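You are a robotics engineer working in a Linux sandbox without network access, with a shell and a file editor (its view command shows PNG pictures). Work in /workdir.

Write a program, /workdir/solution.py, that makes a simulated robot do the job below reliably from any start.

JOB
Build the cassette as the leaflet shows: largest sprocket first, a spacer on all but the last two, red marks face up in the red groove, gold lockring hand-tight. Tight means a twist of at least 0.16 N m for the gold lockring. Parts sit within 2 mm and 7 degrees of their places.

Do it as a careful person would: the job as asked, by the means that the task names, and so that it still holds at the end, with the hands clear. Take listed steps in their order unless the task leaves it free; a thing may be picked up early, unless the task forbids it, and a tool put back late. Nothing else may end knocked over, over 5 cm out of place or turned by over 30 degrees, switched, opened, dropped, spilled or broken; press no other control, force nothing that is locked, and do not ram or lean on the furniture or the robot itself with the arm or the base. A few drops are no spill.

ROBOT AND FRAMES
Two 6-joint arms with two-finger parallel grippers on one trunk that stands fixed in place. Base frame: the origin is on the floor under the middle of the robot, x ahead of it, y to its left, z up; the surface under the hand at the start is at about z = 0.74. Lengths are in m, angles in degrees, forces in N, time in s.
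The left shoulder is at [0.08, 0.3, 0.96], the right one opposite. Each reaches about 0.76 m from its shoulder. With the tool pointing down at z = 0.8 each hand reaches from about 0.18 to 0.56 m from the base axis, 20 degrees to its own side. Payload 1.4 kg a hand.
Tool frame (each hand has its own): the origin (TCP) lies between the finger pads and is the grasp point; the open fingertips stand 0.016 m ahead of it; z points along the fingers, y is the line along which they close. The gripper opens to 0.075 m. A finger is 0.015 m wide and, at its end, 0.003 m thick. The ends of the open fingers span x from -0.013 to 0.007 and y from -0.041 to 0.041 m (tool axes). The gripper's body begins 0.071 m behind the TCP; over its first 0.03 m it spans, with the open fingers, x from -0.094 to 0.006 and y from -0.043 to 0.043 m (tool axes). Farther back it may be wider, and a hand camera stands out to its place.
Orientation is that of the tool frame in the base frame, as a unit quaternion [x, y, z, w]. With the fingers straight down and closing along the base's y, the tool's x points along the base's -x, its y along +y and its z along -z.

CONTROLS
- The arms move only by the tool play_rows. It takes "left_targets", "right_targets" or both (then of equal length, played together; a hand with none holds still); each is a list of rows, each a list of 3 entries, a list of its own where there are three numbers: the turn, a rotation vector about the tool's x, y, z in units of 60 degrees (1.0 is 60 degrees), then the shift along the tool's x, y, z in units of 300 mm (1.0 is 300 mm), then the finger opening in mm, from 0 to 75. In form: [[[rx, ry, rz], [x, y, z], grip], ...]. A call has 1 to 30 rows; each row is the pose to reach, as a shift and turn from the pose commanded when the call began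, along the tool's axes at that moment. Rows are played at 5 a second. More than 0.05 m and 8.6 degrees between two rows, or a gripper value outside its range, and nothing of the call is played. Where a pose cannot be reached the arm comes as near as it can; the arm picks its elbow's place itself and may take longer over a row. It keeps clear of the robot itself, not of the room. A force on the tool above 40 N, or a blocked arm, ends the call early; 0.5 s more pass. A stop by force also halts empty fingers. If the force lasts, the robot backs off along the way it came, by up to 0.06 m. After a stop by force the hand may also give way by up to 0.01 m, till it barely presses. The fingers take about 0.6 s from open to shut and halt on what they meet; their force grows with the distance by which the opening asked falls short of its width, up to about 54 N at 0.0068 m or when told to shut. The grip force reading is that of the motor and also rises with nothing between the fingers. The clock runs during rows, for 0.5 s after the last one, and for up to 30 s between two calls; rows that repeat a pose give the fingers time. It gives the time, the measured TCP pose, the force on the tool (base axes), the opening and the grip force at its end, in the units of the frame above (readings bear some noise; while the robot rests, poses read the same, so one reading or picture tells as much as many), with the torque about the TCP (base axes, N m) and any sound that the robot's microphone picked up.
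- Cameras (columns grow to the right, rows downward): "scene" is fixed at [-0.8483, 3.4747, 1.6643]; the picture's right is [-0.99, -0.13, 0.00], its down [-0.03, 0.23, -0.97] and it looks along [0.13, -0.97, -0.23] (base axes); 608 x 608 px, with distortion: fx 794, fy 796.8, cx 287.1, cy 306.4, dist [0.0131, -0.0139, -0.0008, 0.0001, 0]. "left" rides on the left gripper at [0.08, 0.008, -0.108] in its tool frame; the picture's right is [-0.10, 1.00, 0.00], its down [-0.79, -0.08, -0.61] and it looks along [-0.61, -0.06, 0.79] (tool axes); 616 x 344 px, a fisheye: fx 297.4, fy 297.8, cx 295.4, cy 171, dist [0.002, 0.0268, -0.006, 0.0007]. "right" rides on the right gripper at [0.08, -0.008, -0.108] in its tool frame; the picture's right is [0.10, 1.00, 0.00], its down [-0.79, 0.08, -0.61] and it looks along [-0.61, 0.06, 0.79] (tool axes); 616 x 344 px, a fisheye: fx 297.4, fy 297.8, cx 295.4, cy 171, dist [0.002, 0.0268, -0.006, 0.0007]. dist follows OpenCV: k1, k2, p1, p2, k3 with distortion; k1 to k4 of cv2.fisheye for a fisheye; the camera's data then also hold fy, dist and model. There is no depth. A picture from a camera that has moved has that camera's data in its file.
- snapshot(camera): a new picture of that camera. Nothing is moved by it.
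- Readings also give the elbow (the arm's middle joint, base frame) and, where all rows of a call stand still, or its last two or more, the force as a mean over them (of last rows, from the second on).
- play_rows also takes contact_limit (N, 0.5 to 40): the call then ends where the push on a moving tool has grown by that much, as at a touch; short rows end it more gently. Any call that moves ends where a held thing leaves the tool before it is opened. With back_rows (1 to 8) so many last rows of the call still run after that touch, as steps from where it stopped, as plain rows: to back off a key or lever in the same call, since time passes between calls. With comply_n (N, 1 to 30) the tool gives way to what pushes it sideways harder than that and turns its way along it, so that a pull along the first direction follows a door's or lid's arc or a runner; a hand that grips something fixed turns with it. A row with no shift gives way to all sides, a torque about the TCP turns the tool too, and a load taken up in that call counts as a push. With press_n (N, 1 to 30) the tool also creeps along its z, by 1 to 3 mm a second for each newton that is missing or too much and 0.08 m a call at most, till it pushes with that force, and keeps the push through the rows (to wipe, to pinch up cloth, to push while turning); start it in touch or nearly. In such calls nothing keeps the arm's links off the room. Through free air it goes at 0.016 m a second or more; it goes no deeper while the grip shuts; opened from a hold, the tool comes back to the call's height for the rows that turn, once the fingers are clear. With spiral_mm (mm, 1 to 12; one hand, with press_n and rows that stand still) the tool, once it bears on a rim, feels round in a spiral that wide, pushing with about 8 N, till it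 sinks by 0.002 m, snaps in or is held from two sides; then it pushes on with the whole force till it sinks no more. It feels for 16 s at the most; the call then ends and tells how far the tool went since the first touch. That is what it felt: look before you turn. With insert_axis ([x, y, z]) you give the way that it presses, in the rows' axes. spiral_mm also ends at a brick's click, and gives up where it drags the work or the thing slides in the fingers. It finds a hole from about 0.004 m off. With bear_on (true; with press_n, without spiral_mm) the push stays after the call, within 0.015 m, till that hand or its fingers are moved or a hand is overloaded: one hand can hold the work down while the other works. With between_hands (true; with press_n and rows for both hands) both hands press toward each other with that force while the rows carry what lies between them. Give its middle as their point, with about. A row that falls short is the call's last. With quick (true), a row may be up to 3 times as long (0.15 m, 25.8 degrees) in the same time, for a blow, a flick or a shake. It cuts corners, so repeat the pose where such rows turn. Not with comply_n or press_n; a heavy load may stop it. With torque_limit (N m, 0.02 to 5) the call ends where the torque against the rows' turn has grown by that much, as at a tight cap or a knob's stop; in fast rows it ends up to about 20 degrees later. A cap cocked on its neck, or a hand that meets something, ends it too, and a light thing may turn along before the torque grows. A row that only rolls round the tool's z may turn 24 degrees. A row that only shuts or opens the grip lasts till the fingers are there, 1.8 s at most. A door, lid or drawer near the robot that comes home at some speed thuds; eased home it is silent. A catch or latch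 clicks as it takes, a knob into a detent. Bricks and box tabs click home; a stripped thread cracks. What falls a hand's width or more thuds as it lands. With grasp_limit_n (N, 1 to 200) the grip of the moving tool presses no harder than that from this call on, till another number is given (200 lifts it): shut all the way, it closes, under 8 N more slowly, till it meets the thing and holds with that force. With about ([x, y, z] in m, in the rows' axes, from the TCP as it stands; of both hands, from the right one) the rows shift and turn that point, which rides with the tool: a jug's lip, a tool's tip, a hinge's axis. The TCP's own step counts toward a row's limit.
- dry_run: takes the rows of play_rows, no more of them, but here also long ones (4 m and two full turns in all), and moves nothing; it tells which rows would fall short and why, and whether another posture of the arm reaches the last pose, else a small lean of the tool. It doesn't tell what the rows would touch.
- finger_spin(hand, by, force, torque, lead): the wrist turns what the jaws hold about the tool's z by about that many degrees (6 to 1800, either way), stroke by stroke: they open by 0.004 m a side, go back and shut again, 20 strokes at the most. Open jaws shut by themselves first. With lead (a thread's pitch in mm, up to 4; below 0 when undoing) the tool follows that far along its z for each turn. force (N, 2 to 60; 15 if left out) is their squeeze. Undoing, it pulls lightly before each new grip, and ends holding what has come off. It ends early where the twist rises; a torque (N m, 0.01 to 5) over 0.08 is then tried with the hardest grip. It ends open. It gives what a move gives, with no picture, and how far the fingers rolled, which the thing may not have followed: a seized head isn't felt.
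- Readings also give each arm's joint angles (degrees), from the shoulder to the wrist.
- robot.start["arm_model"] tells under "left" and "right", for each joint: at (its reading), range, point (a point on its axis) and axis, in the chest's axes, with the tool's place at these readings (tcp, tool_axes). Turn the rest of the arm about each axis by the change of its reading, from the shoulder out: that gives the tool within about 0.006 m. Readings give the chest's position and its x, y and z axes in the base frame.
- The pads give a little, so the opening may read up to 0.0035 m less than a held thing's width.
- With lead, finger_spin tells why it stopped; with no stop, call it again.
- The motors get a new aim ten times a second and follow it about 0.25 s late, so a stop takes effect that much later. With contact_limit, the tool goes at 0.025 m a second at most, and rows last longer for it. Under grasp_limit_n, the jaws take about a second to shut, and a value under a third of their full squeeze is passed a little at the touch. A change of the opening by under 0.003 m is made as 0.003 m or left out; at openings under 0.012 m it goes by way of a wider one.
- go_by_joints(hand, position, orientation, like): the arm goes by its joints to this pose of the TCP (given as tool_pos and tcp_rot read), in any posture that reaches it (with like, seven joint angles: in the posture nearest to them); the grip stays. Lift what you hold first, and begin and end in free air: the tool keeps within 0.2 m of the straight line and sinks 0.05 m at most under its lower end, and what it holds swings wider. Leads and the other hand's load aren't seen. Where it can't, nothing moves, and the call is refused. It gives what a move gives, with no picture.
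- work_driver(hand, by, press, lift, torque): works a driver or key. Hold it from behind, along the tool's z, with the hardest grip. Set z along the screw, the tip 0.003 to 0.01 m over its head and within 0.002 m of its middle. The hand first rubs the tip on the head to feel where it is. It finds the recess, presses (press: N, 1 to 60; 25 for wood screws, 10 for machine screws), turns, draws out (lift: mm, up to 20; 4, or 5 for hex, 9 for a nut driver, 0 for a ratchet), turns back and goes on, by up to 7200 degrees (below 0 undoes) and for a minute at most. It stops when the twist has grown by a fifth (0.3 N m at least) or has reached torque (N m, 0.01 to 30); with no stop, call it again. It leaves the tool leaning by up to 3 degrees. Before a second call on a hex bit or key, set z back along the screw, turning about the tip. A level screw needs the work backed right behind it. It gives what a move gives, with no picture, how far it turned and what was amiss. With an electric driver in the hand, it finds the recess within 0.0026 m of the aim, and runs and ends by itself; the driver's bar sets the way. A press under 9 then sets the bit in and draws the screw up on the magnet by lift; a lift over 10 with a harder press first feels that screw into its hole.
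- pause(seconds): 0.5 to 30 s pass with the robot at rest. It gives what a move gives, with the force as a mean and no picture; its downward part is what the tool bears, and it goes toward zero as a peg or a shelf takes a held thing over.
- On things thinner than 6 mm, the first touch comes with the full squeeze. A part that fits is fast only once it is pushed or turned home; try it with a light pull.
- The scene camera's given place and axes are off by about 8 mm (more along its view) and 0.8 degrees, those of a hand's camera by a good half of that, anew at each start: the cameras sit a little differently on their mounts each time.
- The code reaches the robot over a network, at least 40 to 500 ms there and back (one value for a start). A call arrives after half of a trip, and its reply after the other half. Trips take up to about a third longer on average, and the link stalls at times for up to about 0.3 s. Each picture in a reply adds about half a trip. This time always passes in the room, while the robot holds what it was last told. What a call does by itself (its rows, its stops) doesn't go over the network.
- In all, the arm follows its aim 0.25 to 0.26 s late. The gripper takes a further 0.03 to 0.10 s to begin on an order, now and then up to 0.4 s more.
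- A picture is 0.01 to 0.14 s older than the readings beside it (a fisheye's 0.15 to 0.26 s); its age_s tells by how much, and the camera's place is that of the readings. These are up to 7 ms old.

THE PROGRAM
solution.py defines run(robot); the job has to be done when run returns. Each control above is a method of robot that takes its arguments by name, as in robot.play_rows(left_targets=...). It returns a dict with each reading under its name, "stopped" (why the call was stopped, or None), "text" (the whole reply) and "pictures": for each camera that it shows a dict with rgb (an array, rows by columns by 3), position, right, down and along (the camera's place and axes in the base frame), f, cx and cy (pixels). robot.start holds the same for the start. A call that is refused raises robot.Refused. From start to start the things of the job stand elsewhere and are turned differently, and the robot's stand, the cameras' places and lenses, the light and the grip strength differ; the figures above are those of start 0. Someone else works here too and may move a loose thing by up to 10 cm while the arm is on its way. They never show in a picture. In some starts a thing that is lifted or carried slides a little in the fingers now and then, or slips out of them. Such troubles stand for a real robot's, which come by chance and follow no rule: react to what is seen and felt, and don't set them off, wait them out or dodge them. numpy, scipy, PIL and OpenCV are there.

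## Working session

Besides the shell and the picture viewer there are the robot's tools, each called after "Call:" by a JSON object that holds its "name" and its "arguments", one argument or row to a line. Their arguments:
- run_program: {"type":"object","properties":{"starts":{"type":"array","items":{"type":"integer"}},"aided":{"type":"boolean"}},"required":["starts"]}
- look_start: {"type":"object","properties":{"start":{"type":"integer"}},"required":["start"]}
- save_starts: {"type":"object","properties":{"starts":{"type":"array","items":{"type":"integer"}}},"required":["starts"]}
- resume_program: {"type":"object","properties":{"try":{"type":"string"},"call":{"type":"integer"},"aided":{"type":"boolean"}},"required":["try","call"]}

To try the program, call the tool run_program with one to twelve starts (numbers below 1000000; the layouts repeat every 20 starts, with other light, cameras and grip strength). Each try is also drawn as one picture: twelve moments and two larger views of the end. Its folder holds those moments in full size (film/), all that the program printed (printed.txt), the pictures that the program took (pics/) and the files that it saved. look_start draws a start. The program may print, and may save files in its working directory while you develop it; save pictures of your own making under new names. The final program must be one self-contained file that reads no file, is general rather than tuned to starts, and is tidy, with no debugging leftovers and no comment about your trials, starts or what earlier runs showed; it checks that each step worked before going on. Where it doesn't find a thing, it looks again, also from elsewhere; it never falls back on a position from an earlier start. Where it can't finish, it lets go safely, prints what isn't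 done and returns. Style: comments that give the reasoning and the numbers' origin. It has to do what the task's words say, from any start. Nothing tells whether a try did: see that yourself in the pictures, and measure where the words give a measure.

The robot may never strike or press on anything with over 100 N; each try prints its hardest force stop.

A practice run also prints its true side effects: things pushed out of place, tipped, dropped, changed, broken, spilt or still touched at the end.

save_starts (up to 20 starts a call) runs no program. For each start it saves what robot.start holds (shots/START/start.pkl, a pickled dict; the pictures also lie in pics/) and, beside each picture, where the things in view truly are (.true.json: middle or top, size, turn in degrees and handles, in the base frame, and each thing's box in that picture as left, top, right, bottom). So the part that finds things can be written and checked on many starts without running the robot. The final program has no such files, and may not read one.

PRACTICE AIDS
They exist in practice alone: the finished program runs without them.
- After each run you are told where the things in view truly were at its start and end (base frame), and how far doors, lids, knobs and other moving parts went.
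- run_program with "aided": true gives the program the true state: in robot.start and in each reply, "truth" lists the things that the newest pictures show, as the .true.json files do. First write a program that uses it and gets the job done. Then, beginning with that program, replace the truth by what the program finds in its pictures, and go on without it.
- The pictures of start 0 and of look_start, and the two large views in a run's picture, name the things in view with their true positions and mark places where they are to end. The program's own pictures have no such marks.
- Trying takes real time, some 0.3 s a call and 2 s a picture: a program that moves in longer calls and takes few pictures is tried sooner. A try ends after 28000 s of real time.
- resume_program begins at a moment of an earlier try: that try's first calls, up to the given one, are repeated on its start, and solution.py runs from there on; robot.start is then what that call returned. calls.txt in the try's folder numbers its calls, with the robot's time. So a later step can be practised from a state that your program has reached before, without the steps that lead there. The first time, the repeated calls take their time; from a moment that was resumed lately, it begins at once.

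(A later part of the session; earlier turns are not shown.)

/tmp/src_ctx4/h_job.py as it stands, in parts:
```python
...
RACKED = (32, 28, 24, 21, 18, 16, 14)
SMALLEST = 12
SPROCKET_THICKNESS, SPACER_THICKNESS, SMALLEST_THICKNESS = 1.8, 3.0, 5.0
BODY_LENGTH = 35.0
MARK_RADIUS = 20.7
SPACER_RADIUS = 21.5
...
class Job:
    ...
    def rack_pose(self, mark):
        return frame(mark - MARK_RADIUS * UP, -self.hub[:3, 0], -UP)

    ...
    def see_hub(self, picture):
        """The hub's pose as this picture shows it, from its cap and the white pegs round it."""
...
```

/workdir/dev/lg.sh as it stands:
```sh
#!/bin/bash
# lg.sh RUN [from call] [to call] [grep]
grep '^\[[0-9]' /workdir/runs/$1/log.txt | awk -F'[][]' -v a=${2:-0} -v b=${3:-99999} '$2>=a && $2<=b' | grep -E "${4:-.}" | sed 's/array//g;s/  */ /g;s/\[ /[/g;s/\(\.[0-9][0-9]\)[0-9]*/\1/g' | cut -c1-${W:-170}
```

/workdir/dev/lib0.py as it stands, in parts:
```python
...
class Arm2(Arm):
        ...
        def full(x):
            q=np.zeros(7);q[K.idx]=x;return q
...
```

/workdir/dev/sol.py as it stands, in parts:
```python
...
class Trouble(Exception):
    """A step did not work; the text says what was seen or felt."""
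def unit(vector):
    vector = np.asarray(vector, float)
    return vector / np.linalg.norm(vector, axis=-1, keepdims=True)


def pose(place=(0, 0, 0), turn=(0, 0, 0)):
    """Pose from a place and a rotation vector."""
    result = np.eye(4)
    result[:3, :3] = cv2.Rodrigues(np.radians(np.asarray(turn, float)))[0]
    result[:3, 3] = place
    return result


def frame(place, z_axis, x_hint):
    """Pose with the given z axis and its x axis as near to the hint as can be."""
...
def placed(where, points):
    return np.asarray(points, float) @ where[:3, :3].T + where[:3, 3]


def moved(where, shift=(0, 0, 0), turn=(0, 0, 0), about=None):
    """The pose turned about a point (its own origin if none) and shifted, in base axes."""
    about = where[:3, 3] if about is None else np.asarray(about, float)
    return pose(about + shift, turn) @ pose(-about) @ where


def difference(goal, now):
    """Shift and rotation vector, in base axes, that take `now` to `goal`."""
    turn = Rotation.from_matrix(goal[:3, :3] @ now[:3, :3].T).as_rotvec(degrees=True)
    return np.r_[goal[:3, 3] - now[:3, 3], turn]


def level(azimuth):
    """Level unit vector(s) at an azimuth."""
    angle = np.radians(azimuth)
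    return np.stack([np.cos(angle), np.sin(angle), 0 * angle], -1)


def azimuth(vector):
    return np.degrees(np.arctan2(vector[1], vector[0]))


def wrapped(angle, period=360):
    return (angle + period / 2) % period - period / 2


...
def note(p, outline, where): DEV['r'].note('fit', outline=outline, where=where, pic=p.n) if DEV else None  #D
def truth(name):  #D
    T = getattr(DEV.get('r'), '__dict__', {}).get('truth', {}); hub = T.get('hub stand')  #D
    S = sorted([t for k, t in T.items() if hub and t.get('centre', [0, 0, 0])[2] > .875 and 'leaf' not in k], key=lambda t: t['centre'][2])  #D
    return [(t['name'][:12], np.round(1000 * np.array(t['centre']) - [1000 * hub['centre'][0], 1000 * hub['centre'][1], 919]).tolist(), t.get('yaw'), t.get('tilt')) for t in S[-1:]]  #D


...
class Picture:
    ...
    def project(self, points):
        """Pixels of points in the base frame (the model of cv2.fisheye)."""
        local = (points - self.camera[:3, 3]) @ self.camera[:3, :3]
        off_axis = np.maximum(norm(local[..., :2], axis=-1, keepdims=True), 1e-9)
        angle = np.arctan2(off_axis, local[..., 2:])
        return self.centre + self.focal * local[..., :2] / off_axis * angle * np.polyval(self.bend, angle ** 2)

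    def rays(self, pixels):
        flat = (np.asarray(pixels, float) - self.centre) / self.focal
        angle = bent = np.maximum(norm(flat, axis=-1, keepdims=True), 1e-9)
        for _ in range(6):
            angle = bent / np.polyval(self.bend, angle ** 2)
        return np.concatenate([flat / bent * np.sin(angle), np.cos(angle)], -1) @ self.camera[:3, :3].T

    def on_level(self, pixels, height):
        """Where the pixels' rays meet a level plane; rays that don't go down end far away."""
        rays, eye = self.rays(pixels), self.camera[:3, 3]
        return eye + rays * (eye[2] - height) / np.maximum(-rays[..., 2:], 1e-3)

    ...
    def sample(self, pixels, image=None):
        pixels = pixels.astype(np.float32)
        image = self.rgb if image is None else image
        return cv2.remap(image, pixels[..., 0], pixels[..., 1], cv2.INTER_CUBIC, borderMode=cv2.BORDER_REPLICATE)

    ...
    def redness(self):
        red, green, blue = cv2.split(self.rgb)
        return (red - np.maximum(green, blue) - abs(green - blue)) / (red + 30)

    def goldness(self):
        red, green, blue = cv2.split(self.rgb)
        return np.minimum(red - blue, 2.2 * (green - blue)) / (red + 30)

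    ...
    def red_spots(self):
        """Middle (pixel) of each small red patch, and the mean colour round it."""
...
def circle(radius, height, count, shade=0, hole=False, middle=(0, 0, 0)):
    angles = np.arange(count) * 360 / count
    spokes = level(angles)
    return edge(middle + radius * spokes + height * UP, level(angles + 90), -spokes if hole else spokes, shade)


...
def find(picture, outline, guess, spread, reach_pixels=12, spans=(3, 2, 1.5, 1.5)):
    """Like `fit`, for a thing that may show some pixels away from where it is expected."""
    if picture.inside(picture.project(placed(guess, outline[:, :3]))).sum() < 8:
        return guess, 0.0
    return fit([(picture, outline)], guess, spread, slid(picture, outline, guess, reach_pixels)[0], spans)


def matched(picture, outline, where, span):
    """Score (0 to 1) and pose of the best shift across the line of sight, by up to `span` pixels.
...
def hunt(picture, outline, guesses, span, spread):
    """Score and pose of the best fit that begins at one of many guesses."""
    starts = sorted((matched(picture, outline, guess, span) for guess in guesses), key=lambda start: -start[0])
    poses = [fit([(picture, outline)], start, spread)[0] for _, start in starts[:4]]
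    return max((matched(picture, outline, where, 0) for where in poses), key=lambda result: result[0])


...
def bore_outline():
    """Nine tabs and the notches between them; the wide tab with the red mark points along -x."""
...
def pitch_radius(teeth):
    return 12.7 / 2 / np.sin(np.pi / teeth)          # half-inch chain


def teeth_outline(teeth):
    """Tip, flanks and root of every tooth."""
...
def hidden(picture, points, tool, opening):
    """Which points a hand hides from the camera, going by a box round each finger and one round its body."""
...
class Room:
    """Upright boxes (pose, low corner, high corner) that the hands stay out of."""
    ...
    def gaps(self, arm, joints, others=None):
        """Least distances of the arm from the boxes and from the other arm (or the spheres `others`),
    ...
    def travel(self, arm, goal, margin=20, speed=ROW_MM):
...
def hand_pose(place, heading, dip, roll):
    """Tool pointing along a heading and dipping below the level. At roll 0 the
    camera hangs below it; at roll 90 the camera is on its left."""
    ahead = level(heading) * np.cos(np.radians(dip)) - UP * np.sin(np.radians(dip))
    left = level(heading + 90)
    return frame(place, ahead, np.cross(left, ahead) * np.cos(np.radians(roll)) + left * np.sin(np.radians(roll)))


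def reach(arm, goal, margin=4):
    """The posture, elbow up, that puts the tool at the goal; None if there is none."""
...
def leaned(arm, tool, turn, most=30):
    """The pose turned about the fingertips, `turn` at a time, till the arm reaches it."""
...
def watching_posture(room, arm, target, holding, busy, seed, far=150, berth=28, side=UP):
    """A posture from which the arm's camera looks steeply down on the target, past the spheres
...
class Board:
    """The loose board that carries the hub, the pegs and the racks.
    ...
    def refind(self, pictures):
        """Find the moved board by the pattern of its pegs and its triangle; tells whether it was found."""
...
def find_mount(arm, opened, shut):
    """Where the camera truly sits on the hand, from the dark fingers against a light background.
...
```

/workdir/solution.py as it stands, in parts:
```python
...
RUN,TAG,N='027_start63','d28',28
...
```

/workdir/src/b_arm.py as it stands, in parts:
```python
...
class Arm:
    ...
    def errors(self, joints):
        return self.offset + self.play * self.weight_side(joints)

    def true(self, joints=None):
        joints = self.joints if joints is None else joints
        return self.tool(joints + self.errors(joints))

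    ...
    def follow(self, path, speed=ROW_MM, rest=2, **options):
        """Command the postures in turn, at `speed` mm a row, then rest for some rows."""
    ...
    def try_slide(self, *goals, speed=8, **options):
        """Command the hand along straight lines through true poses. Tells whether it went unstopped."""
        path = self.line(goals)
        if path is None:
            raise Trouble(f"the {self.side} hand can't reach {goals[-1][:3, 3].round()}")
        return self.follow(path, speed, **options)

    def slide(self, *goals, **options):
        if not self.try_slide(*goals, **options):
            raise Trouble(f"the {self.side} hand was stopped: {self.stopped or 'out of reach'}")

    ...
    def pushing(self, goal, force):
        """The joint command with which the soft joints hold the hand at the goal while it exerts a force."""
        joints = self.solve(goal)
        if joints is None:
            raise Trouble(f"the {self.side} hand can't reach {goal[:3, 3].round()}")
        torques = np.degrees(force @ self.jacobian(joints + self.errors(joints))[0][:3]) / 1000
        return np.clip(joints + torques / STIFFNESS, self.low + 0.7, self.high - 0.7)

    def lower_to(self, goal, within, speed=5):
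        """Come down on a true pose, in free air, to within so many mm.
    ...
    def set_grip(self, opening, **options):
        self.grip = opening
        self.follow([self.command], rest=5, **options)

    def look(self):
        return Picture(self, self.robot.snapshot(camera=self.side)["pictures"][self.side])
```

```bash
cd /workdir/src; git init -q .. 2>/dev/null; rm h_job.py i_rescue.py
cat > h_parts.py <<'E'


# ---------------------------------------------------------------------------
# The parts, and the ways to hold them
# ---------------------------------------------------------------------------

# A hand can't reach the top of the hub pointing straight down, and with less
# dip than this its camera would touch the board at the pegs.
DIP = 45


class Part:
    """A part's frame has its origin in the middle of its top face, z up, and x away from its red mark."""

    def __init__(self, name, radius, thickness, outline, teeth=0, rim_hold=None):
        self.name, self.radius, self.thickness, self.outline, self.teeth = name, radius, thickness, outline, teeth
        self.plain = teeth_outline(teeth) if teeth else outline      # what shows alike on both faces, at any turn
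        self.flip = pose((0, 0, -min(thickness, FLANGE)), (180, 0, 0))
        self.rim_hold = rim_hold    # depth and height for `rim_grip`; None for parts that are held by their faces
        self.firm = 0               # the opening asked for a firm grip
        self.peg = None             # where it is kept, in the hub's frame, if not in a rack
        self.marked = True          # whether the mark's place in this frame has been seen
        self.arm = None             # the arm that holds it
        self.grip = None            # the tool's pose in the part's frame
        self.ready = False          # whether that grip serves at the hub
        self.lost_at = None         # where it last was in a hand

    def spheres(self):
        middles = placed(inverse(self.grip), 0.7 * self.radius * level(np.arange(0, 360, 30)))
        return np.c_[middles, np.full(len(middles), 0.3 * self.radius + 1)]

    def in_hand(self):
        return self.arm.true() @ inverse(self.grip)


def sprocket(teeth):
    name, radius = f"{teeth}-tooth sprocket", pitch_radius(teeth) + TOOTH_TIP
    outline = np.vstack([bore_outline(), teeth_outline(teeth)])
    if teeth == SMALLEST:
        return Part(name, radius, SMALLEST_THICKNESS, outline, teeth, (1, 5))
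    return Part(name, radius, SPROCKET_THICKNESS, outline, teeth)


def spacer():
    outline = np.vstack([circle(SPACER_RADIUS, 0, 48, -1), circle(SPACER_BORE, 0, 48, -1, True)])
    part = Part("spacer", SPACER_RADIUS, SPACER_THICKNESS, outline, rim_hold=(1.5, 5))
    part.firm = 33                  # 5 mm short of its width between the pads: about 30 N
    return part


def lockring():
    outline = np.vstack([circle(LOCKRING_RADIUS, 0, 48), circle(LOCKRING_BORE, 0, 24, 1, True)])
    return Part("lockring", LOCKRING_RADIUS, LOCKRING_HEIGHT, outline, rim_hold=(2.5, 4.5))


def rim_grip(heading, dip, depth, height=5):
    """The tool's pose in a part's frame for a grip across its rim, `depth` below its top face.

    The hand dips, so a corner of each pad is lowest; the rim is held `height` above it."""
    tool = hand_pose((0, 0, 0), heading, dip, 0)
    slope = np.tan(np.radians(dip))
    ahead = np.clip((slope - 1 / slope) / 2, -1.5, 7 / height)
    contact = placed(tool, PAD_CORNER) + height * (UP + ahead * level(heading))
    return moved(tool, -contact - depth * UP)


def face_grip(part, roll):
    """The tool's pose for pinching a sprocket's faces on the side of its mark. The pads take
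    its outer 18 mm, but stay outside the spacer on which it is to be laid."""
    tips = max(part.radius - 18, SPACER_RADIUS + 1)
    return frame((-tips - TIP_Z, 0, -part.thickness / 2), (1, 0, 0), np.array([0, roll, 0.0]))


class Hold:
    """A way to take a part that lies free or is in the other hand."""

    def __init__(self, steps, face, opening, width, final, lands):
        self.steps = steps          # tool poses in the part's frame: the first for a look, the last for the grip
        self.grip = steps[-1]
        self.face = face            # the pose, in the part's frame, of the face that the look shows
        self.opening, self.width = opening, width
        self.final = final          # whether it leaves the bore and the underside free for the hub
        self.lands = lands          # whether the fingertips come down on what the part lies on


def holds(part):
    """All holds of a part: by its faces, across its rim, or with one finger in its bore."""
    shapes = []                     # grip, shifts of the steps before it, opening, width, final, lands
    if part.teeth:
        for roll in (1, -1):
            grip = face_grip(part, roll)
            tips = -placed(grip, (0, 0, TIP_Z))[0]
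            out = tips - part.radius - 14
            # The camera is in the plane of the pads, so the hand has to stand beside the sprocket to see it.
            shifts = [(tips, 0, 100), (out, 0, 45), (out, 0, 0)]
            shapes.append((grip, shifts, 24, part.thickness, not part.rim_hold, False))
    above = [45 * UP, 20 * UP]
    if part.rim_hold:
        for dip in (DIP, 60, 75, 90):
            grip = rim_grip(0, dip, *part.rim_hold) if dip == DIP else rim_grip(0, dip, part.rim_hold[0], 3)
            shapes.append((grip, above, 2 * part.radius + 16, 2 * part.radius, dip == DIP, True))
    else:
        # The pad is flat and the bore is round, so the inner finger stays 2 mm short of the tabs.
        inner = TAB_RADIUS - 2
        for dip in (65, 78, 90):
            for side in (1, -1):
                grip = moved(rim_grip(0, dip, part.thickness / 2, 3), (0, side * (inner + part.radius) / 2, 0))
                shapes.append((grip, above, part.radius - inner + 19, part.radius - inner, False, True))
    # A pad that comes between two teeth of the smallest sprocket would slide into the gap.
    headings = range(0, 360, 30 if part.teeth == SMALLEST else 15)
    return [Hold([face @ pose(turn=heading * UP) @ moved(grip, shift) for shift in shifts + [(0, 0, 0)]],
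                 face, opening, width, final and (face is not part.flip or not lands), lands)
            for grip, shifts, opening, width, final, lands in shapes
            for face in (np.eye(4), part.flip) for heading in headings]


def with_mark(picture, part, face):
    """The pose of a sprocket's face, turned to suit its red mark; None if this face shows none."""
    eye = placed(inverse(face), picture.camera[:3, 3])
    for pixel, _ in picture.red_spots():
        ray = picture.rays(pixel) @ face[:3, :3]
        spot = eye - ray * eye[2] / ray[2]
        if abs(norm(spot) - (SMALLEST_MARK_RADIUS if part.teeth == SMALLEST else MARK_RADIUS)) < 3.5:
            # The mark is in line with a tooth, and the teeth give the direction more exactly.
            turn = azimuth(spot) - wrapped(azimuth(spot) - 180, 360 / part.teeth)
            say("mark at", round(norm(spot), 1), round(azimuth(spot) - turn, 1))  #D
            return face @ pose(turn=(turn + 180) * UP)
    return None


def by_bore(picture, part, face):
    """The pose of a sprocket's face, turned by whole teeth till the tabs of its bore fit best."""
    turns = [face @ pose(turn=tooth * 360 / part.teeth * UP) for tooth in range(part.teeth)]
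    return max(turns, key=lambda turned: matched(picture, bore_outline(), turned, 1)[0])


def ring_colours(picture, where, radius):
    """The colours that the picture shows along a circle round a pose's z axis."""
    return picture.sample(picture.project(placed(where, radius * level(np.arange(0, 360, 10))))[None])[0]
E
cat > i_bench.py <<'E'


# ---------------------------------------------------------------------------
# The bench: both arms, the board, and how far the work has come
# ---------------------------------------------------------------------------

# Tool place, heading, dip and roll of the left hand's survey pictures (the right one's are
# mirrored). They cover the table in front of the robot and turn every joint widely.
VIEWS = [((300, 260, 910), 0, 72, 0), ((320, 170, 910), 20, 70, 0), ((330, 150, 900), 30, 70, 30),
         ((370, 160, 910), 20, 60, 30), ((380, 180, 940), 10, 40, 60), ((370, 120, 910), -30, 70, -30),
         ((320, 120, 930), -70, 50, -60), ((600, -30, 1010), -40, 50, -120), ((590, -40, 980), -30, 50, 90),
         ((430, 20, 970), 40, 30, -150)]
# Joint angles that hold the camera above the hand, looking down; searches for a view begin here.
WATCHING = np.array([15, 52, 48, 40, 65, 108.0])


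class Bench:
    def __init__(self, robot):
        self.arms = {side: Arm(robot, side) for side in ("left", "right")}
        self.room = Room(self.arms)
        self.board = self.leaflet = None
        self.racked = set(RACKED)       # the sprockets that still stand in their racks
        self.spacers = []               # the pegs that still have their spacers
        self.top = -BODY_LENGTH         # of the stack, from the top of the freehub body
        self.pulled = 0.0               # how far the board has been drawn toward the robot

    def other(self, arm):
        return self.arms["right" if arm.side == "left" else "left"]

    def nearer(self, place):
        """The arm on whose side of the board a place (in the hub's frame) lies."""
        return self.arms["left" if place[1] > 0 else "right"]

    def floor(self):
        """The pose of the board's top, under the hub."""
        return self.board.hub @ pose((0, 0, -HUB_ABOVE_PEGS - PEG_HEIGHT))

    def go(self, arm, tool, margin=18, speed=ROW_MM):
        posture = reach(arm, tool, 2)
        if posture is None:
            raise Trouble(f"the {arm.side} hand can't reach {tool[:3, 3].round()}")
        self.room.travel(arm, posture, margin, speed)

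    def park(self, arm):
        tool = hand_pose((380, 380 * arm.outward, 1000), 0, 45, 0)
        if norm(difference(tool, arm.true())) > 30:
            self.go(arm, tool, 25)

    def carry(self, part, arm, grip, ready):
        """Note that the arm now holds the part; with no arm, that nothing does."""
        if part.arm is not None:
            part.lost_at = part.in_hand()[:3, 3]
        part.arm, part.grip, part.ready = arm, grip, ready
        self.room.load = {side: part.spheres() if holder is arm else None for side, holder in self.arms.items()}

    # --- finding the work

    def expect_anywhere(self):
        """While the board's place isn't known, the hands keep out of all the room that the work may take."""
        self.room.boxes = dict(trunk=TRUNK, racks=(pose(), (0, -900, 0), (1500, 900, 840)),
                               hub=(pose(), (430, -400, 0), (1500, 400, 920)),
                               leaflet=(pose((615, 0, 745), (0, LEAFLET_LEAN, 0)), (0, -230, -50), (300, 230, 310)))

    def views(self, arm, aside=0):
        side = arm.outward
        for place, heading, dip, roll in VIEWS:
            tool = hand_pose(np.add(place, (0, aside, 0)) * (1, side, 1), heading * side, dip, roll * side)
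            if reach(arm, tool, 2) is not None:
                self.go(arm, tool, 30)
                yield arm.look()

    def survey(self):
        """Find the cameras on their mounts, then the board and the arms' errors."""
        self.expect_anywhere()
        for arm in self.arms.values():
            arm.slide(moved(arm.true(), (-40, 0, 90)), speed=30)
            # The dark fingers are seen against the wall; another heading gives another piece of it.
            for heading in (0, 20, -20):
                arm.grip = OPEN
                self.go(arm, hand_pose((400, 380 * arm.outward, 1050), heading, 10, 0), 30)
                opened = arm.look()
                arm.set_grip(0)
                if find_mount(arm, opened, arm.look()):
                    break
        for aside in (0, 30, -25):
            pictures = []
            for arm in self.arms.values():
                arm.forget_errors()
                pictures += self.views(arm, aside)
                self.park(arm)
            try:
                self.board = Board(self.arms, pictures)
                break
            except Trouble as trouble:
                print(f"Looking again: {trouble}.")
        else:
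            raise Trouble("the work wasn't found")
        self.spacers = self.board.pegs[:SPACERS]
        self.leaflet = self.board.hub @ pose(LEAFLET_FOOT, (0, LEAFLET_LEAN, 0))
        say("hub", self.board.hub[:3, 3], azimuth(self.board.hub[:3, 0]), self.board.pegs[-1], [arm.offset for arm in self.arms.values()])  #D
        self.furnish()

    def refind_board(self, *arms):
        """The board is loose. Look for it anew with these arms' cameras, from one place after another."""
        self.expect_anywhere()
        try:
            pictures = []
            for arm in arms:
                for picture in self.views(arm):
                    pictures.append(picture)
                    if self.board.refind(pictures):
                        return
                self.park(arm)
            raise Trouble("the board wasn't found again")
        finally:
            self.furnish()

    def furnish(self):
        """Tell the room where the work stands."""
        board = self.board
        hub, peg_z = board.hub, -HUB_ABOVE_PEGS
        boxes = dict(trunk=TRUNK, board=(hub, (-900, -900, -900), (900, 900, peg_z - PEG_HEIGHT)),
                     plate=(hub, (-55, -65, -900), (55, 65, peg_z + 3)), hub=(hub, (-28, -28, -900), (28, 28, -BODY_LENGTH)),
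                     body=(hub, (-17, -17, -900), (17, 17, 0)), leaflet=(self.leaflet, (0, -180, -50), (200, 180, 310)))
        for number, place in enumerate(board.pegs + [board.lockring]):
            boxes["peg", number] = (hub, place - (20, 20, 20), place + (20, 20, 2))
        if self.top > -BODY_LENGTH:
            # Two squares, turned against each other, stand for the round stack.
            for turn in (0, 45):
                boxes["stack", turn] = (hub @ pose(turn=turn * UP), (-55, -55, -BODY_LENGTH), (55, 55, min(self.top, -25)))
        for teeth in self.racked:
            radius = pitch_radius(teeth) + TOOTH_TIP
            boxes[teeth] = (board.rack_pose(placed(hub, board.marks[teeth])), (-radius, -radius, -5), (radius, radius, 5))
        for teeth, (x, y, _) in board.marks.items():
            boxes["rack", teeth] = (hub, (x - 7, y - 29, -900), (x + 7, y + 29, peg_z + 7))
        self.room.boxes, self.room.fence = boxes, (hub, (-160, -255, -900), (50, 255, 60))

    def scan(self, target, far, side=UP):
        """A picture of a place from about so far away, and from as near to that side as can be."""
        arm = self.nearer(placed(inverse(self.board.hub), target))
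        other = self.other(arm)
        arm.grip = other.grip = 0
        self.park(other)
        others = spheres(other, other.joints)
        posture = watching_posture(self.room, arm, target, others, others, far, side=side)
        sight = (arm.true(posture) @ arm.mount)[:3, 3] - target  #D
        say("scan", target, round(np.degrees(np.arccos(unit(sight) @ side))), round(norm(sight)))  #D
        self.room.travel(arm, posture)
        return arm.look()

    # --- moving the board

    def shift_board(self, distance):
        """Slide the board along x, each hand holding the nearest rack on its side from above."""
        board, starts, way = self.board, {}, np.array([np.sign(distance), 0, 0])
        for arm in self.arms.values():
            rack = min((mark for mark in board.marks.values() if self.nearer(mark) is arm), key=lambda mark: mark[0])
            tips = placed(self.floor(), (rack[0], rack[1], 7))
            tool = frame(tips + TIP_Z * UP, -UP, -arm.outward * board.hub[:3, 1])
            arm.grip = RACK_THICKNESS + 24
            self.go(arm, moved(tool, 95 * UP))
            arm.slide(arm.led(moved(tool, 20 * UP)), speed=12)
            arm.lower_to(tool, 2.5)
            arm.set_grip(0)
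            say("holds", arm.opening, arm.squeeze, difference(arm.true(), tool))  #D
            if abs(arm.opening - RACK_THICKNESS) > 6:
                raise Trouble("the board's rack isn't in the fingers")
            starts[arm] = arm.true()

        def gone(arm):
            return difference(arm.true(), starts[arm])[:3] @ way

        # Each hand's force grows till its side of the board keeps up; together they need about 14 N.
        forces, aim = {arm: 4.0 for arm in starts}, 0
        for _ in range(30):
            if min(map(gone, starts)) > abs(distance) - 4 or max(forces.values()) > 25:
                break
            for arm in starts:
                forces[arm] += np.clip((aim - gone(arm) - 2) / 4, -2, 2)
            aim = min(min(map(gone, starts)) + 16, abs(distance))
            for arm in starts:
                arm.follow([arm.pushing(moved(starts[arm], aim * way), forces[arm] * way)], speed=5)
            say("shift", round(aim), [(round(forces[arm], 1), difference(arm.true(), starts[arm]).round(1).tolist(), arm.force) for arm in starts])  #D
        before, board.hub = board.hub, moved(board.hub, np.mean([gone(arm) for arm in starts]) * way)
        self.furnish()
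        try:
            # The arms relax before the fingers open, or they would spring against the racks.
            for arm in starts:
                arm.slide(moved(starts[arm], difference(arm.true(), starts[arm])[:3] * (1, 1, 0)), speed=8)
            for arm in starts:
                arm.set_grip(RACK_THICKNESS + 24)
                arm.slide(moved(arm.true(), 95 * UP), speed=12)
            for arm in starts:
                self.park(arm)
            self.refind_board(*reversed(starts))
        finally:
            self.pulled += before[0, 3] - board.hub[0, 3]
E
cat > j_picks.py <<'E'


# ---------------------------------------------------------------------------
# Taking the parts from their racks and pegs
# ---------------------------------------------------------------------------

def hub_headings(bench, arm):
    """The first and the last heading, going clockwise, from which a dipping hand reaches the top of the hub."""
    top = bench.board.hub[:3, 3]
    good = [heading for heading in range(-120, 121, 5) if all(
        reach(arm, moved(rim_grip(heading, DIP, 0), top + rise * UP), 6) is not None for rise in (-10, 35))]
    if not good:
        raise Trouble(f"the {arm.side} hand can't reach the hub")
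    return max(good), min(good)


def usual_grip(bench, arm, part):
    """The grip that suits this arm best at the hub."""
    if not part.rim_hold:
        return face_grip(part, arm.outward)
    # The lockring is set on from where the longest clockwise stroke begins.
    heading = hub_headings(bench, arm)[0] - 5 if part.name == "lockring" else -30 * arm.outward
    return rim_grip(heading, DIP, *part.rim_hold)


def pick_racked(bench, part):
    """Pinch a standing sprocket from above, over its mark, and draw it out of its slot."""
    board = bench.board
    arm, mark = bench.nearer(board.marks[part.teeth]), placed(board.hub, board.marks[part.teeth])
    grip, ahead, left = usual_grip(bench, arm, part), board.hub[:3, 0], board.hub[:3, 1]

    def above(tool, rise, back=0):
        return leaned(arm, moved(tool, rise * UP - back * ahead), -left)

    arm.grip = 24
    bench.go(arm, above(board.rack_pose(mark) @ grip, 45, 85))
    picture = arm.look()
    seen = [picture.on_level(pixel, mark[2]) for pixel, _ in picture.red_spots()]
    found = min(seen, key=lambda place: norm(place - mark), default=None)
    say("mark", None if found is None else found - mark)  #D
    if found is None or norm(found - mark) > 25:
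        raise Trouble(f"the {part.name} isn't in its rack")
    tool = above(board.rack_pose(found) @ grip, 0)
    arm.slide(above(tool, 45), above(tool, 22), speed=15)
    arm.lower_to(tool, 1.8)
    say("at pick", difference(arm.true(), tool), np.degrees(np.arccos(-tool[2, 2])).round())  #D
    arm.set_grip(0)
    held = arm.true()
    say("gripped", arm.opening, arm.squeeze, difference(held, tool))  #D
    # The slot lets the sprocket lean by just a degree; rocking it keeps it from binding.
    arm.slide(*[above(moved(held, 1.5 * (-1) ** k * ahead, 0.5 * (-1) ** (k // 2) * UP), 3 * k) for k in range(1, 9)], speed=4)
    say("lifted", arm.opening, arm.force, difference(arm.true(), held)[2])  #D
    if difference(arm.true(), held)[2] < 10:
        raise Trouble(f"the {part.name} sticks in its rack")
    arm.slide(above(tool, 45), speed=6)
    if not arm.holds():
        raise Trouble(f"the {part.name} isn't in the fingers")
    bench.carry(part, arm, grip, True)


def roomiest_turn(bench, arm, place, grip):
    """How a round part on a peg is best thought of as turned, to leave the hand with this grip most room."""
    def room_at(heading):
        joints = reach(arm, moved(rim_grip(heading, DIP, 0), place + 14 * UP), 6)
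        return -99 if joints is None else min(bench.room.gaps(arm, joints)[:2].min(), 25) - abs(heading + 20 * arm.outward) / 10

    return pose(place, (max(range(-60, 61, 10), key=room_at) - azimuth(grip[:3, 2])) * UP)


def lift_by_rim(bench, arm, part, where, grip, light=0):
    """Take a part off its peg, shutting the fingers to `light` at first."""
    tool = where @ grip
    arm.slide(arm.led(moved(tool, 15 * UP)))
    arm.lower_to(tool, 1.2)
    say("at pick", difference(arm.true(), tool))  #D
    arm.set_grip(light)
    say("gripped", arm.opening, arm.squeeze, difference(arm.true(), tool))  #D
    arm.slide(moved(arm.true(), 22 * UP), speed=3)
    say("lifted", arm.opening, arm.squeeze, difference(arm.true(), tool)[2], arm.force)  #D
    if difference(arm.true(), tool)[2] < 8:
        raise Trouble(f"the {part.name} sticks on its peg")
    arm.set_grip(part.firm)
    arm.slide(moved(tool, 50 * UP))
    say("firm", arm.opening, arm.squeeze)  #D
    if not arm.holds():
        raise Trouble(f"the {part.name} isn't in the fingers")
    bench.carry(part, arm, grip, True)


def pick_spacer(bench, part):
    arm = bench.nearer(part.peg)
    grip = usual_grip(bench, arm, part)
    where = roomiest_turn(bench, arm, placed(bench.board.hub, part.peg), grip)
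    arm.grip = 2 * part.radius + 16
    bench.go(arm, moved(where @ grip, 45 * UP), 15)
    # The white peg shows far more clearly than the black spacer round it.
    found, support = find(arm.look(), circle(PEG_RADIUS, 0, 48, 1), where, (4, 4, 1.5, 0.3, 0.3, 0.01), 16)
    say("peg", difference(found, where), round(support, 2))  #D
    if support < 0.5:
        raise Trouble("a spacer's peg isn't where it was")
    # At full squeeze the pads sink in by 2 mm and would hold the peg's foot too, which is
    # nearly as wide as the spacer. So they squeeze firmly only once they are above it.
    lift_by_rim(bench, arm, part, frame(found[:3, 3] - 0.5 * UP, UP, where[:3, 0]), grip, 38)


def pick_lockring(bench, part):
    arm = bench.nearer(part.peg)
    grip = usual_grip(bench, arm, part)
    where = roomiest_turn(bench, arm, placed(bench.board.hub, (*part.peg[:2], LOCKRING_ABOVE_PEGS - HUB_ABOVE_PEGS)), grip)
    arm.grip = 2 * part.radius + 16
    bench.go(arm, moved(where @ grip, 45 * UP), 15)
    # From aslant the flange's lower edge shows too, and would be taken for the upper one.
    heading = azimuth(grip[:3, 2])
    outline = np.vstack([part.outline, arc(part.radius, heading + 110, heading + 250, 16, height=-FLANGE)])
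    found, support = find(arm.look(), outline, where, (4, 4, 1, 0.3, 0.3, 0.01), 22)
    say("lockring", difference(found, where), support)  #D
    if support < 0.4:
        raise Trouble("the lockring isn't on its peg")
    lift_by_rim(bench, arm, part, frame(found[:3, 3], UP, where[:3, 0]), grip)


def see_smallest(bench, arm, part, grip):
    """Go above the smallest sprocket and find its pose on its peg."""
    middle = placed(bench.board.hub, bench.board.pegs[-1]) + 1.5 * UP
    arm.grip = OPEN - 5
    bench.go(arm, moved(pose(middle) @ grip, 45 * UP), 15)
    picture = arm.look()
    guesses = [pose(middle + rise * UP, turn * UP) for turn in range(0, 30, 5) for rise in (-8, 0, 8)]
    score, found = hunt(picture, part.plain, guesses, 30, (4, 4, 5, 0.5, 0.5, 5))
    note(picture, part.plain, found)  #D
    say("smallest", difference(found, pose(middle)), score)  #D
    found = with_mark(picture, part, found) if score > 0.45 else None
    if found is None:
        raise Trouble(f"the {part.name} isn't on its peg")
    return frame(found[:3, 3], UP, found[:3, 0])


def turn_smallest(bench):
    """The smallest sprocket lies flat, and its mark has to point toward the groove's side before a
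    dipping hand can bring it to the hub. An upright hand turns it on its peg, while the hub is still bare."""
    part, board = sprocket(SMALLEST), bench.board
    arm = bench.nearer(board.pegs[-1])
    middle = azimuth(placed(board.hub, board.pegs[-1]) - arm.points[0])
    for _ in range(4):
        where = see_smallest(bench, arm, part, hand_pose((0, 0, 15), middle, 90, 0))
        turn = wrapped(azimuth(board.hub[:3, 0]) - azimuth(where[:3, 0]))
        if abs(turn) < 20:
            return
        # Each pad takes two teeth; its middle is 3 mm off the tool's axis.
        heading = middle - turn / 2
        heading += wrapped(azimuth(where[:3, 0]) + 15 - heading, 30)
        tool = hand_pose(where[:3, 3] + (TIP_Z - 8) * UP - 3 * level(heading), heading, 90, 0)
        arm.slide(moved(tool, 45 * UP, turn / 4 * UP), moved(tool, 30 * UP), speed=20)
        arm.slide(arm.led(moved(tool, 15 * UP)))
        arm.lower_to(tool, 1.2)
        arm.set_grip(0)
        say("gripped", arm.opening, arm.squeeze, difference(arm.true(), tool))  #D
        arm.try_slide(*[moved(tool, -3 * UP, share * turn * UP, where[:3, 3]) for share in np.arange(1, 13) / 12], speed=25)
        say("turned", arm.opening, arm.squeeze, difference(arm.true(), tool))  #D
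        arm.set_grip(OPEN - 5)
        arm.slide(moved(arm.true(), 50 * UP))
    raise Trouble(f"the {part.name} doesn't turn on its peg")


def pick_smallest(bench, part):
    arm = bench.nearer(part.peg)
    grip = usual_grip(bench, arm, part)
    lift_by_rim(bench, arm, part, see_smallest(bench, arm, part, grip), grip)
E
cat > k_hub.py <<'E'


# ---------------------------------------------------------------------------
# Putting a part on the hub
# ---------------------------------------------------------------------------
# A bore goes over the splines only within half a millimetre, finer than these arms
# can be placed. But they are soft, so a commanded path lets the part find its own way.
# Each step: height of the underside above the hub, ahead, aside (mm), tilt, turn (degrees).

# Tilted and 3 mm short, the bore's near edge drops beside the hub; pushed ahead it
# hooks on there and is centred, then the part is laid level and rocked into the grooves.
HOOKING = [(3, -3, 0, 6, 0), (-8, -3, 0, 6, 0), (-10, 3, 0, 5, 0), (-12, 2, 0, 0, 0),
           (-14, 1, 2, -2, 4), (-14, 1, -2, -2, -4), (-14, -2.5, 0, 0, 0)]
# The lockring's collar goes inside the hub; resting on the rim, it is led round in a circle.
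STIRRING = ([(3, 0, 0, 0, 0), (-8, 0, 0, 0, 0)] + [(-8, *(3.5 * level(angle)), 0) for angle in range(0, 361, 45)]
            + [(-8, 0, 0, 0, 0), (-8, -10, 0, 0, 0)])


def over_hub(bench, part, rise, ahead=0, aside=0, tilt=0, turn=0):
    """The tool's pose that puts the part's underside so high above the hub; `ahead`
    counts away from the hand, and `tilt` lowers the side that is next to the hand."""
    hub = bench.board.hub
    forward = level(azimuth((hub @ part.grip)[:3, 2]))
    left = np.cross(UP, forward)
    return moved(hub @ pose((0, 0, part.thickness)) @ part.grip,
                 rise * UP + ahead * forward + aside * left, turn * UP - tilt * left, hub[:3, 3])


def in_reach(arm, tool):
    """Near its shoulder an arm can't hold the hand level; there the hand may dip a little more."""
    return leaned(arm, tool, np.cross(UP, level(azimuth(tool[:3, 2]))))


def serves(bench, arm, part, grip):
    """Whether the arm can bring the part onto the hub with this grip."""
    seat = bench.board.hub @ pose((0, 0, part.thickness)) @ grip
    return all(reach(arm, moved(seat, rise * UP), 3) is not None for rise in (25, -8))


def watch(bench, part, berth):
    """Bring the free hand's camera over the hub; returns the hub's pose as that camera sees it."""
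    arm, board = part.arm, bench.board
    eye = bench.other(arm)
    eye.grip = 0
    for _ in range(3):
        steps = [(2, 0, 0, 0), (25, 0, 0, 0), (bench.top, 0, 0, 0), (-8, 3, 0, 6), (-8, 0, 0, -6)]
        postures = np.array([reach(arm, in_reach(arm, over_hub(bench, part, *step)), 2) for step in steps])
        middles, radii = spheres(arm, postures, part.spheres())
        busy = middles.transpose(1, 0, 2).reshape(-1, 3), np.repeat(radii, len(steps))
        posture = watching_posture(bench.room, eye, board.hub[:3, 3], spheres(arm, postures[0]), busy, berth=berth)
        sight = (eye.true(posture) @ eye.mount)[:3, 3] - board.hub[:3, 3]  #D
        say("watch", posture, round(np.degrees(np.arccos(unit(sight)[2]))), round(norm(sight)))  #D
        bench.room.travel(eye, posture, 18)
        hub = board.see_hub(eye.look())
        if hub is not None:
            return hub
        bench.refind_board(eye)
    raise Trouble("the hub wasn't seen")


def see_held(bench, part, hub, loose=False):
    """The held part's pose in the hub's frame, or None if the free hand's camera doesn't show it."""
    arm = part.arm
    expected, picture = hub @ inverse(bench.board.hub) @ part.in_hand(), bench.other(arm).look()
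    tool, spread = expected @ part.grip, (3, 3, 1.5, 2, 2, 4 if part.teeth else 0.01)

    def search(turn, pixels):
        guess = moved(expected, turn=turn * UP, about=placed(tool, (0, 0, TIP_Z / 2)))
        outline = part.outline[~hidden(picture, placed(guess, part.outline[:, :3]), tool, arm.opening)]
        found, support = find(picture, outline, guess, spread, pixels)
        # The teeth alone also fit with the sprocket turned by a tooth.
        mark = picture.project(placed(found, (-19.3, 0, 0)))[None, None]
        return support - 0.2 * (part.teeth > 0 and picture.sample(mark, picture.redness()).item() < 0.15), found

    results = [search(0, 14)]
    if results[0][0] < 0.65 and loose:
        # It may have slid, or swung about the pads.
        widest = 0 if not part.teeth else 24 if part.rim_hold else 100
        results += [search(turn, 26) for turn in range(-widest, widest + 1, 4)]
    support, found = max(results, key=lambda result: result[0])
    note(picture, part.outline, found)  #D
    say("held", difference(inverse(hub) @ found, pose((0, 0, part.thickness))), round(support, 2), "kin", difference(found, expected), arm.force)  #D
    # Half of the black spacer is lost against the black hub.
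    return inverse(hub) @ found if support > (0.45 if part.teeth else 0.28) else None


def enter(bench, part, hub, path, entered):
    """Get the held part started on the hub. Returns how the hand trails its command in free air."""
    arm, planned = part.arm, part.grip
    bench.go(arm, in_reach(arm, over_hub(bench, part, 25)), 12, 25)
    for turn in (0, 0, -2.5, 2.5, -4, 4):
        arm.slide(arm.led(in_reach(arm, over_hub(bench, part, 7))), speed=5)
        seen, lag = see_held(bench, part, hub, True), arm.lag()
        if seen is None:
            raise Trouble(f"the {part.name} isn't seen in the fingers")
        # What the camera shows corrects both the grip and what is left of the arm's errors.
        bench.carry(part, arm, inverse(bench.board.hub @ seen) @ arm.true(), True)
        if norm(difference(part.grip, planned)[3:]) > 18:
            part.ready = serves(bench, arm, part, part.grip)
            raise Trouble(f"the {part.name} has swung in the fingers")
        steps = np.multiply(path, (1, 1, 1, 1, part.teeth > 0)) + (0, 0, 0, 0, turn)
        arm.try_slide(*[arm.led(in_reach(arm, over_hub(bench, part, *step)), lag) for step in steps], speed=2.5)
        if not arm.holds():
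            raise Trouble(f"the {part.name} has left the fingers")
        seen, height = see_held(bench, part, hub), (inverse(bench.board.hub) @ part.in_hand())[2, 3] - part.thickness
        say("height", round(height, 1))  #D
        # A hand that only rests on the hub sinks by 4 mm at most.
        if height < -7 or seen is not None and entered(seen):
            return lag
        arm.slide(*[in_reach(arm, over_hub(bench, part, rise)) for rise in (5, 20)], speed=5)
    raise Trouble(f"the {part.name} doesn't go onto the hub")


def seated(bench, part, picture, hub):
    """Whether the picture shows the part on top of the stack."""
    seat = hub @ pose((0, 0, bench.top + part.thickness))
    if part.name == "lockring":
        return np.median(picture.sample(picture.project(placed(hub @ pose((0, 0, 8)), 15 * level(np.arange(0, 360, 10))))[None],
                                        picture.goldness())) > 0.35
    if not part.teeth:
        # A spacer is a quarter as light as the steel just outside it; steel in the hub's shade, over half.
        inner, outer = (np.median(ring_colours(picture, seat, radius)) for radius in (19.3, 22.8))
        say("SEATED", part.name, round(inner / outer, 2), truth(part.name))  #D
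        return inner < 0.43 * outer
    points = placed(seat, part.plain[:, :3])
    covered = np.any([hidden(picture, points, arm.true(), arm.opening) for arm in bench.arms.values() if arm is not picture.arm], 0)
    found, support = find(picture, part.plain[~covered], seat, (1, 1, 8, 3, 3, 3), 6)
    note(picture, part.plain, found)  #D
    say("SEATED", part.name, difference(inverse(seat) @ found, np.eye(4)), round(support, 2), truth(part.name))  #D
    return support > 0.5 and difference(found, seat)[2] < 9 and norm(difference(found, seat)[:2]) < 3


def put_on(bench, part, berth):
    """Slide a sprocket or a spacer down the hub, and see that it lies on the stack."""
    arm, hub = part.arm, watch(bench, part, berth)
    lag = enter(bench, part, hub, HOOKING, lambda seen: norm(seen[:2, 3]) < 2 and seen[2, 3] < part.thickness - 2.3)
    # The fingertips reach up to 3 mm below the part, and the soft arm may aim 2 mm too low. Near
    # the shoulder the wrist can't hold the hand level all the way down; the part drops the rest.
    lowest = bench.top + (-2 if bench.top == -BODY_LENGTH else -1 if part.teeth == SMALLEST else 1)
    rise = next((rise for rise in np.arange(lowest, 0, 2) if reach(arm, arm.led(over_hub(bench, part, rise), lag), 2) is not None), None)
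    down = arm.true() if rise is None else over_hub(bench, part, rise)
    if rise is not None:
        arm.try_slide(arm.led(down, lag), speed=3)
    say("down", round((inverse(bench.board.hub) @ part.in_hand())[2, 3] - part.thickness, 1), "aim", round(lowest, 1), rise, arm.force, arm.torque)  #D
    back = -level(azimuth(down[:3, 2]))
    dip = np.cross(back, UP)
    bench.carry(part, None, None, False)
    if part.rim_hold:
        arm.set_grip(2 * part.radius + 10)
        away = [moved(down, 15 * back + 12 * UP), moved(down, 80 * back + (20 - lowest) * UP)]
    else:
        # The lower finger is drawn out from under the sprocket, sloping down so as not to lift it.
        arm.set_grip(7)
        away = [leaned(arm, moved(down, 26 * back, 6 * dip, placed(down, (0, 0, TIP_Z))), dip)]
        away.append(leaned(arm, moved(away[0], 45 * back + 20 * UP, 10 * dip), dip))
    arm.slide(away[0], speed=4)
    arm.slide(away[1], speed=10)
    if not seated(bench, part, bench.other(arm).look(), hub):
        raise Trouble(f"the {part.name} isn't seen on the stack")


def start_lockring(bench, part, berth):
    """Set the lockring into the hub's thread and give it a first stroke."""
    arm, hub = part.arm, watch(bench, part, berth)
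    lag = enter(bench, part, hub, STIRRING, lambda seen: norm(seen[:2, 3]) < 1.7)
    arm.slide(arm.led(over_hub(bench, part, -7), lag), speed=4)
    bench.park(bench.other(arm))
    bench.wrench = Wrench(bench, arm, over_hub(bench, part, -1))
    bench.carry(part, None, None, False)
    bench.wrench.stroke(bench.wrench.start)
    bench.wrench.swing_back()


class Wrench:
    """A dipping hand that turns the lockring clockwise, stroke by stroke, swinging round the hub's axis."""

    def __init__(self, bench, arm, start):
        self.arm, self.axis = arm, bench.board.hub[:3, 3]
        self.start = start              # the tool's pose at the flange of a ring that isn't screwed in yet
        self.heading = azimuth(start[:3, 2])
        self.sweep = self.heading - hub_headings(bench, arm)[1]
        self.wide = 2 * LOCKRING_RADIUS + 15

    def round_hub(self, tool, first, last):
        return [moved(tool, turn=-angle * UP, about=self.axis) for angle in np.linspace(first, last, 10)]

    def stroke(self, tool):
        """One stroke, bearing down lightly. Tells whether the ring ran freely, and how far the hand turned."""
        arm, before = self.arm, self.arm.true()
        free = arm.try_slide(*self.round_hub(moved(tool, -5 * UP), 0, self.sweep), speed=30, torque_limit=STROKE_TORQUE)
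        say("stroke", free, round(difference(before, arm.true())[5]), arm.opening, arm.torque, arm.lag())  #D
        return free, difference(before, arm.true())[5]

    def swing_back(self):
        self.arm.set_grip(self.wide)
        above = moved(self.start, 12 * UP)
        self.arm.slide(*self.round_hub(above, self.heading - azimuth(self.arm.true()[:3, 2]), -3), above, speed=40)

    def feel_top(self):
        """The tool's pose when the half-shut fingertips rest on the ring's top face."""
        arm = self.arm
        arm.set_grip(28)
        arm.slide(arm.led(moved(self.start, -8 * UP)), speed=3)
        touch = moved(self.start, difference(arm.true(), self.start)[2] * UP)
        say("touch", difference(arm.true(), self.start), arm.force, arm.lag())  #D
        arm.slide(moved(self.start, 12 * UP))
        arm.set_grip(self.wide)
        return touch

    def regrip(self, tool):
        arm = self.arm
        for attempt in range(4):
            arm.slide(arm.led(moved(tool, 8 * UP)))
            arm.lower_to(moved(tool, -0.7 * attempt * UP), 1.8)
            arm.set_grip(0)
            say("regrip", arm.opening, difference(arm.true(), tool))  #D
            if -6 < arm.opening - 2 * LOCKRING_RADIUS < 1:
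                return
            self.swing_back()
        raise Trouble("the lockring's flange isn't in the fingers")

    def twist(self):
        """Twist further by small steps; tells whether the ring held the full torque."""
        arm = self.arm
        before = arm.true()  #D
        for _ in range(10):
            arm.slide(moved(arm.true(arm.command), turn=-2.5 * UP, about=self.axis), rest=3)
            say("twist", arm.torque, arm.force, difference(before, arm.true())[5].round(1), arm.opening)  #D
            if arm.torque[2] > TIGHTENING_TORQUE:
                return arm.holds()
        return False

    def tighten(self):
        top = self.feel_top()
        self.first = self.first if hasattr(self, "first") else top
        for _ in range(30):
            # The fingertips have to stay clear of the sprocket under the flange.
            tool = moved(top, (1.3 - FLANGE) * UP)
            self.regrip(tool)
            free, angle = self.stroke(tool)
            top = moved(top, -angle / 360 * THREAD_PITCH * UP)
            self.swing_back()
            if not free:
                top = self.feel_top()
                say("descent", difference(self.first, top)[2], DEV["r"].truth.get("gold lockring") if DEV and "truth" in DEV["r"].__dict__ else "")  #D
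                self.regrip(moved(top, (1.6 - FLANGE) * UP))
                tight = self.twist()
                self.swing_back()
                # It runs about 5 mm down to the sprocket; a ring that is tight much sooner is only jammed.
                if tight and difference(self.first, top)[2] > 3.5:
                    return self.arm.slide(moved(self.arm.true(), 30 * UP))
        raise Trouble("the lockring doesn't get tight")
E
cd ..; dev/lg.sh 025_start56 440 700 | cut -c1-150 | grep -v regrip | head -70
```

```text
[441] held [1.17 -0.91 3.44 -0.12 0.37 0.4 ] 0.81 kin [2.26 -2.67 -0.34 -0.42 -0.09 0.01] [0.2 -0.5 -0.2]
[444] held [0.36 0.18 0.52 0.97 -0.95 0. ] 0.81 kin [-1.38 3. 0.42 -0.27 -0.58 -0.01] [2.3 2.2 2.5]
[444] height 0.1
[448] stroke True 131 34.8 [0.24 -0.29 0.05] [1.58 2.5 -5.77 0.22 -0.17 -0.03]
[453] touch [4.11 3.04 5.57 1.35 -2.13 0.03] [0.6 0.1 3.8] [-3.72 -3.15 -12.53 -1.32 1.68 -0.24]
[465] stroke True 130 35.4 [0.15 -0.22 0.06] [1.16 2.5 -3.1 -0.05 -0.24 -0.26]
[474] stroke True 131 35.4 [0.14 -0.13 0.02] [0.26 2.99 -3.98 -0.41 -0.26 -0.06]
[483] stroke True 131 35.4 [0.09 -0.03 0.03] [0.67 2.68 -4.08 -0.19 -0.15 -0.35]
[492] stroke True 130 35.0 [-0.22 0.16 0.07] [-0.12 2.92 -6.26 0.48 0.5 -0.9 ]
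[503] stroke True 131 35.5 [-0.01 0.03 0.03] [-0.13 2.87 -3.85 0.02 0.21 -0.37]
[512] stroke True 131 35.5 [0.11 -0.07 0.09] [0.38 2.57 -4.81 0.18 -0.11 -0.36]
[523] stroke True 131 35.5 [-0.04 0.07 0.05] [-0.32 3.27 -4.21 0.3 0.1 -0.47]
[531] STOPPED stopped in row 29 (right hand): the held thing left the tool; the commanded pose is now the measured one time: 1267.1
[531] stroke False 95 0.0 [0.01 -0.03 0.02] [0. 0. 0. 0. 0. 0.]
[537] touch [-0.77 -0.26 2.36 0.55 -0.36 0.04] [1.4 -0.8 2.6] [1.58 -0.36 -7.02 -0.58 -0.09 -0.1 ]
[540] descent 3.21 {'name': 'gold lockring', 'centre': [0.50, -0.03, 0.92], 'size': [0.03, 0.03, 0.01], 'yaw': -108.0, 'tilt': 0, 'foot_top_z': [0.91,
[548] twist [-0.07 0.16 0.06] [1.2 0.9 1.6] 2.4 34.8
[549] twist [0.02 0.01 0.01] [1.5 0. -0.4] 4.9 34.8
[550] twist [0.12 -0.04 0.03] [1.2 -1. 0.3] 6.8 34.8
[551] twist [0.02 -0.07 0.03] [0.4 1.2 0.1] 9.6 34.8
[552] twist [0.05 -0.06 0. ] [2.2 0.2 0.7] 12.1 34.8
[553] twist [0.04 0. 0.04] [1.8 0.1 -0.9] 14.6 34.8
[554] twist [0.06 0. 0.11] [-3.1 -1.3 0.5] 17.4 34.8
[555] twist [0.03 0.02 0.04] [2.5 0. 0.4] 19.9 34.8
[568] stroke True 131 35.4 [0.08 -0.06 0.01] [-0.78 4.47 -3.7 0.47 0.1 0.49]
[577] stroke True 130 35.0 [0.05 0.01 0.02] [0.88 2.98 -5.31 0.13 -0.07 -0.36]
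[586] stroke True 130 35.0 [-0.08 0.1 0.03] [1.37 2.77 -4.7 0.17 -0.03 -0.7 ]
[597] stroke True 131 35.2 [0.05 -0.06 0.05] [0.09 2.87 -5.37 0.25 0.15 -0.46]
[610] stroke True 130 35.2 [-0.21 0.19 0.07] [0.22 2.05 -6.87 0.52 0.35 -0.78]
[619] STOPPED stopped in row 6 (right hand): the held thing left the tool; the commanded pose is now the measured one time: 1494.7
[619] stroke False 121 0.0 [-0.05 -0.02 0. ] [0. 0. 0. 0. 0. 0.]
[625] touch [2.82 1.3 0.3 0.96 -0.92 -0.1 ] [1.9 0.4 2. ] [-1.81 -1.62 -6.47 -0.81 0.68 -0.09]
[628] descent 5.26 {'name': 'gold lockring', 'centre': [0.50, -0.03, 0.91], 'size': [0.03, 0.03, 0.01], 'yaw': -161.0, 'tilt': 0, 'foot_top_z': [0.91,
[634] twist [-0.01 0.05 0.08] [0.9 -0.1 0.5] 1.3 35.0
[635] twist [0.04 0.01 0.15] [1.4 -1.2 -0.2] 3.8 35.0
[636] twist [0.01 0.01 0.19] [1.2 -0.5 0.8] 5.8 35.0
[637] twist [0.02 0.02 0.36] [1.5 0.3 0.7] 7.8 34.8
[638] twist [-0.01 0.07 0.61] [1.9 -1.6 1.1] 9.8 35.0
[641] STATE ring
```

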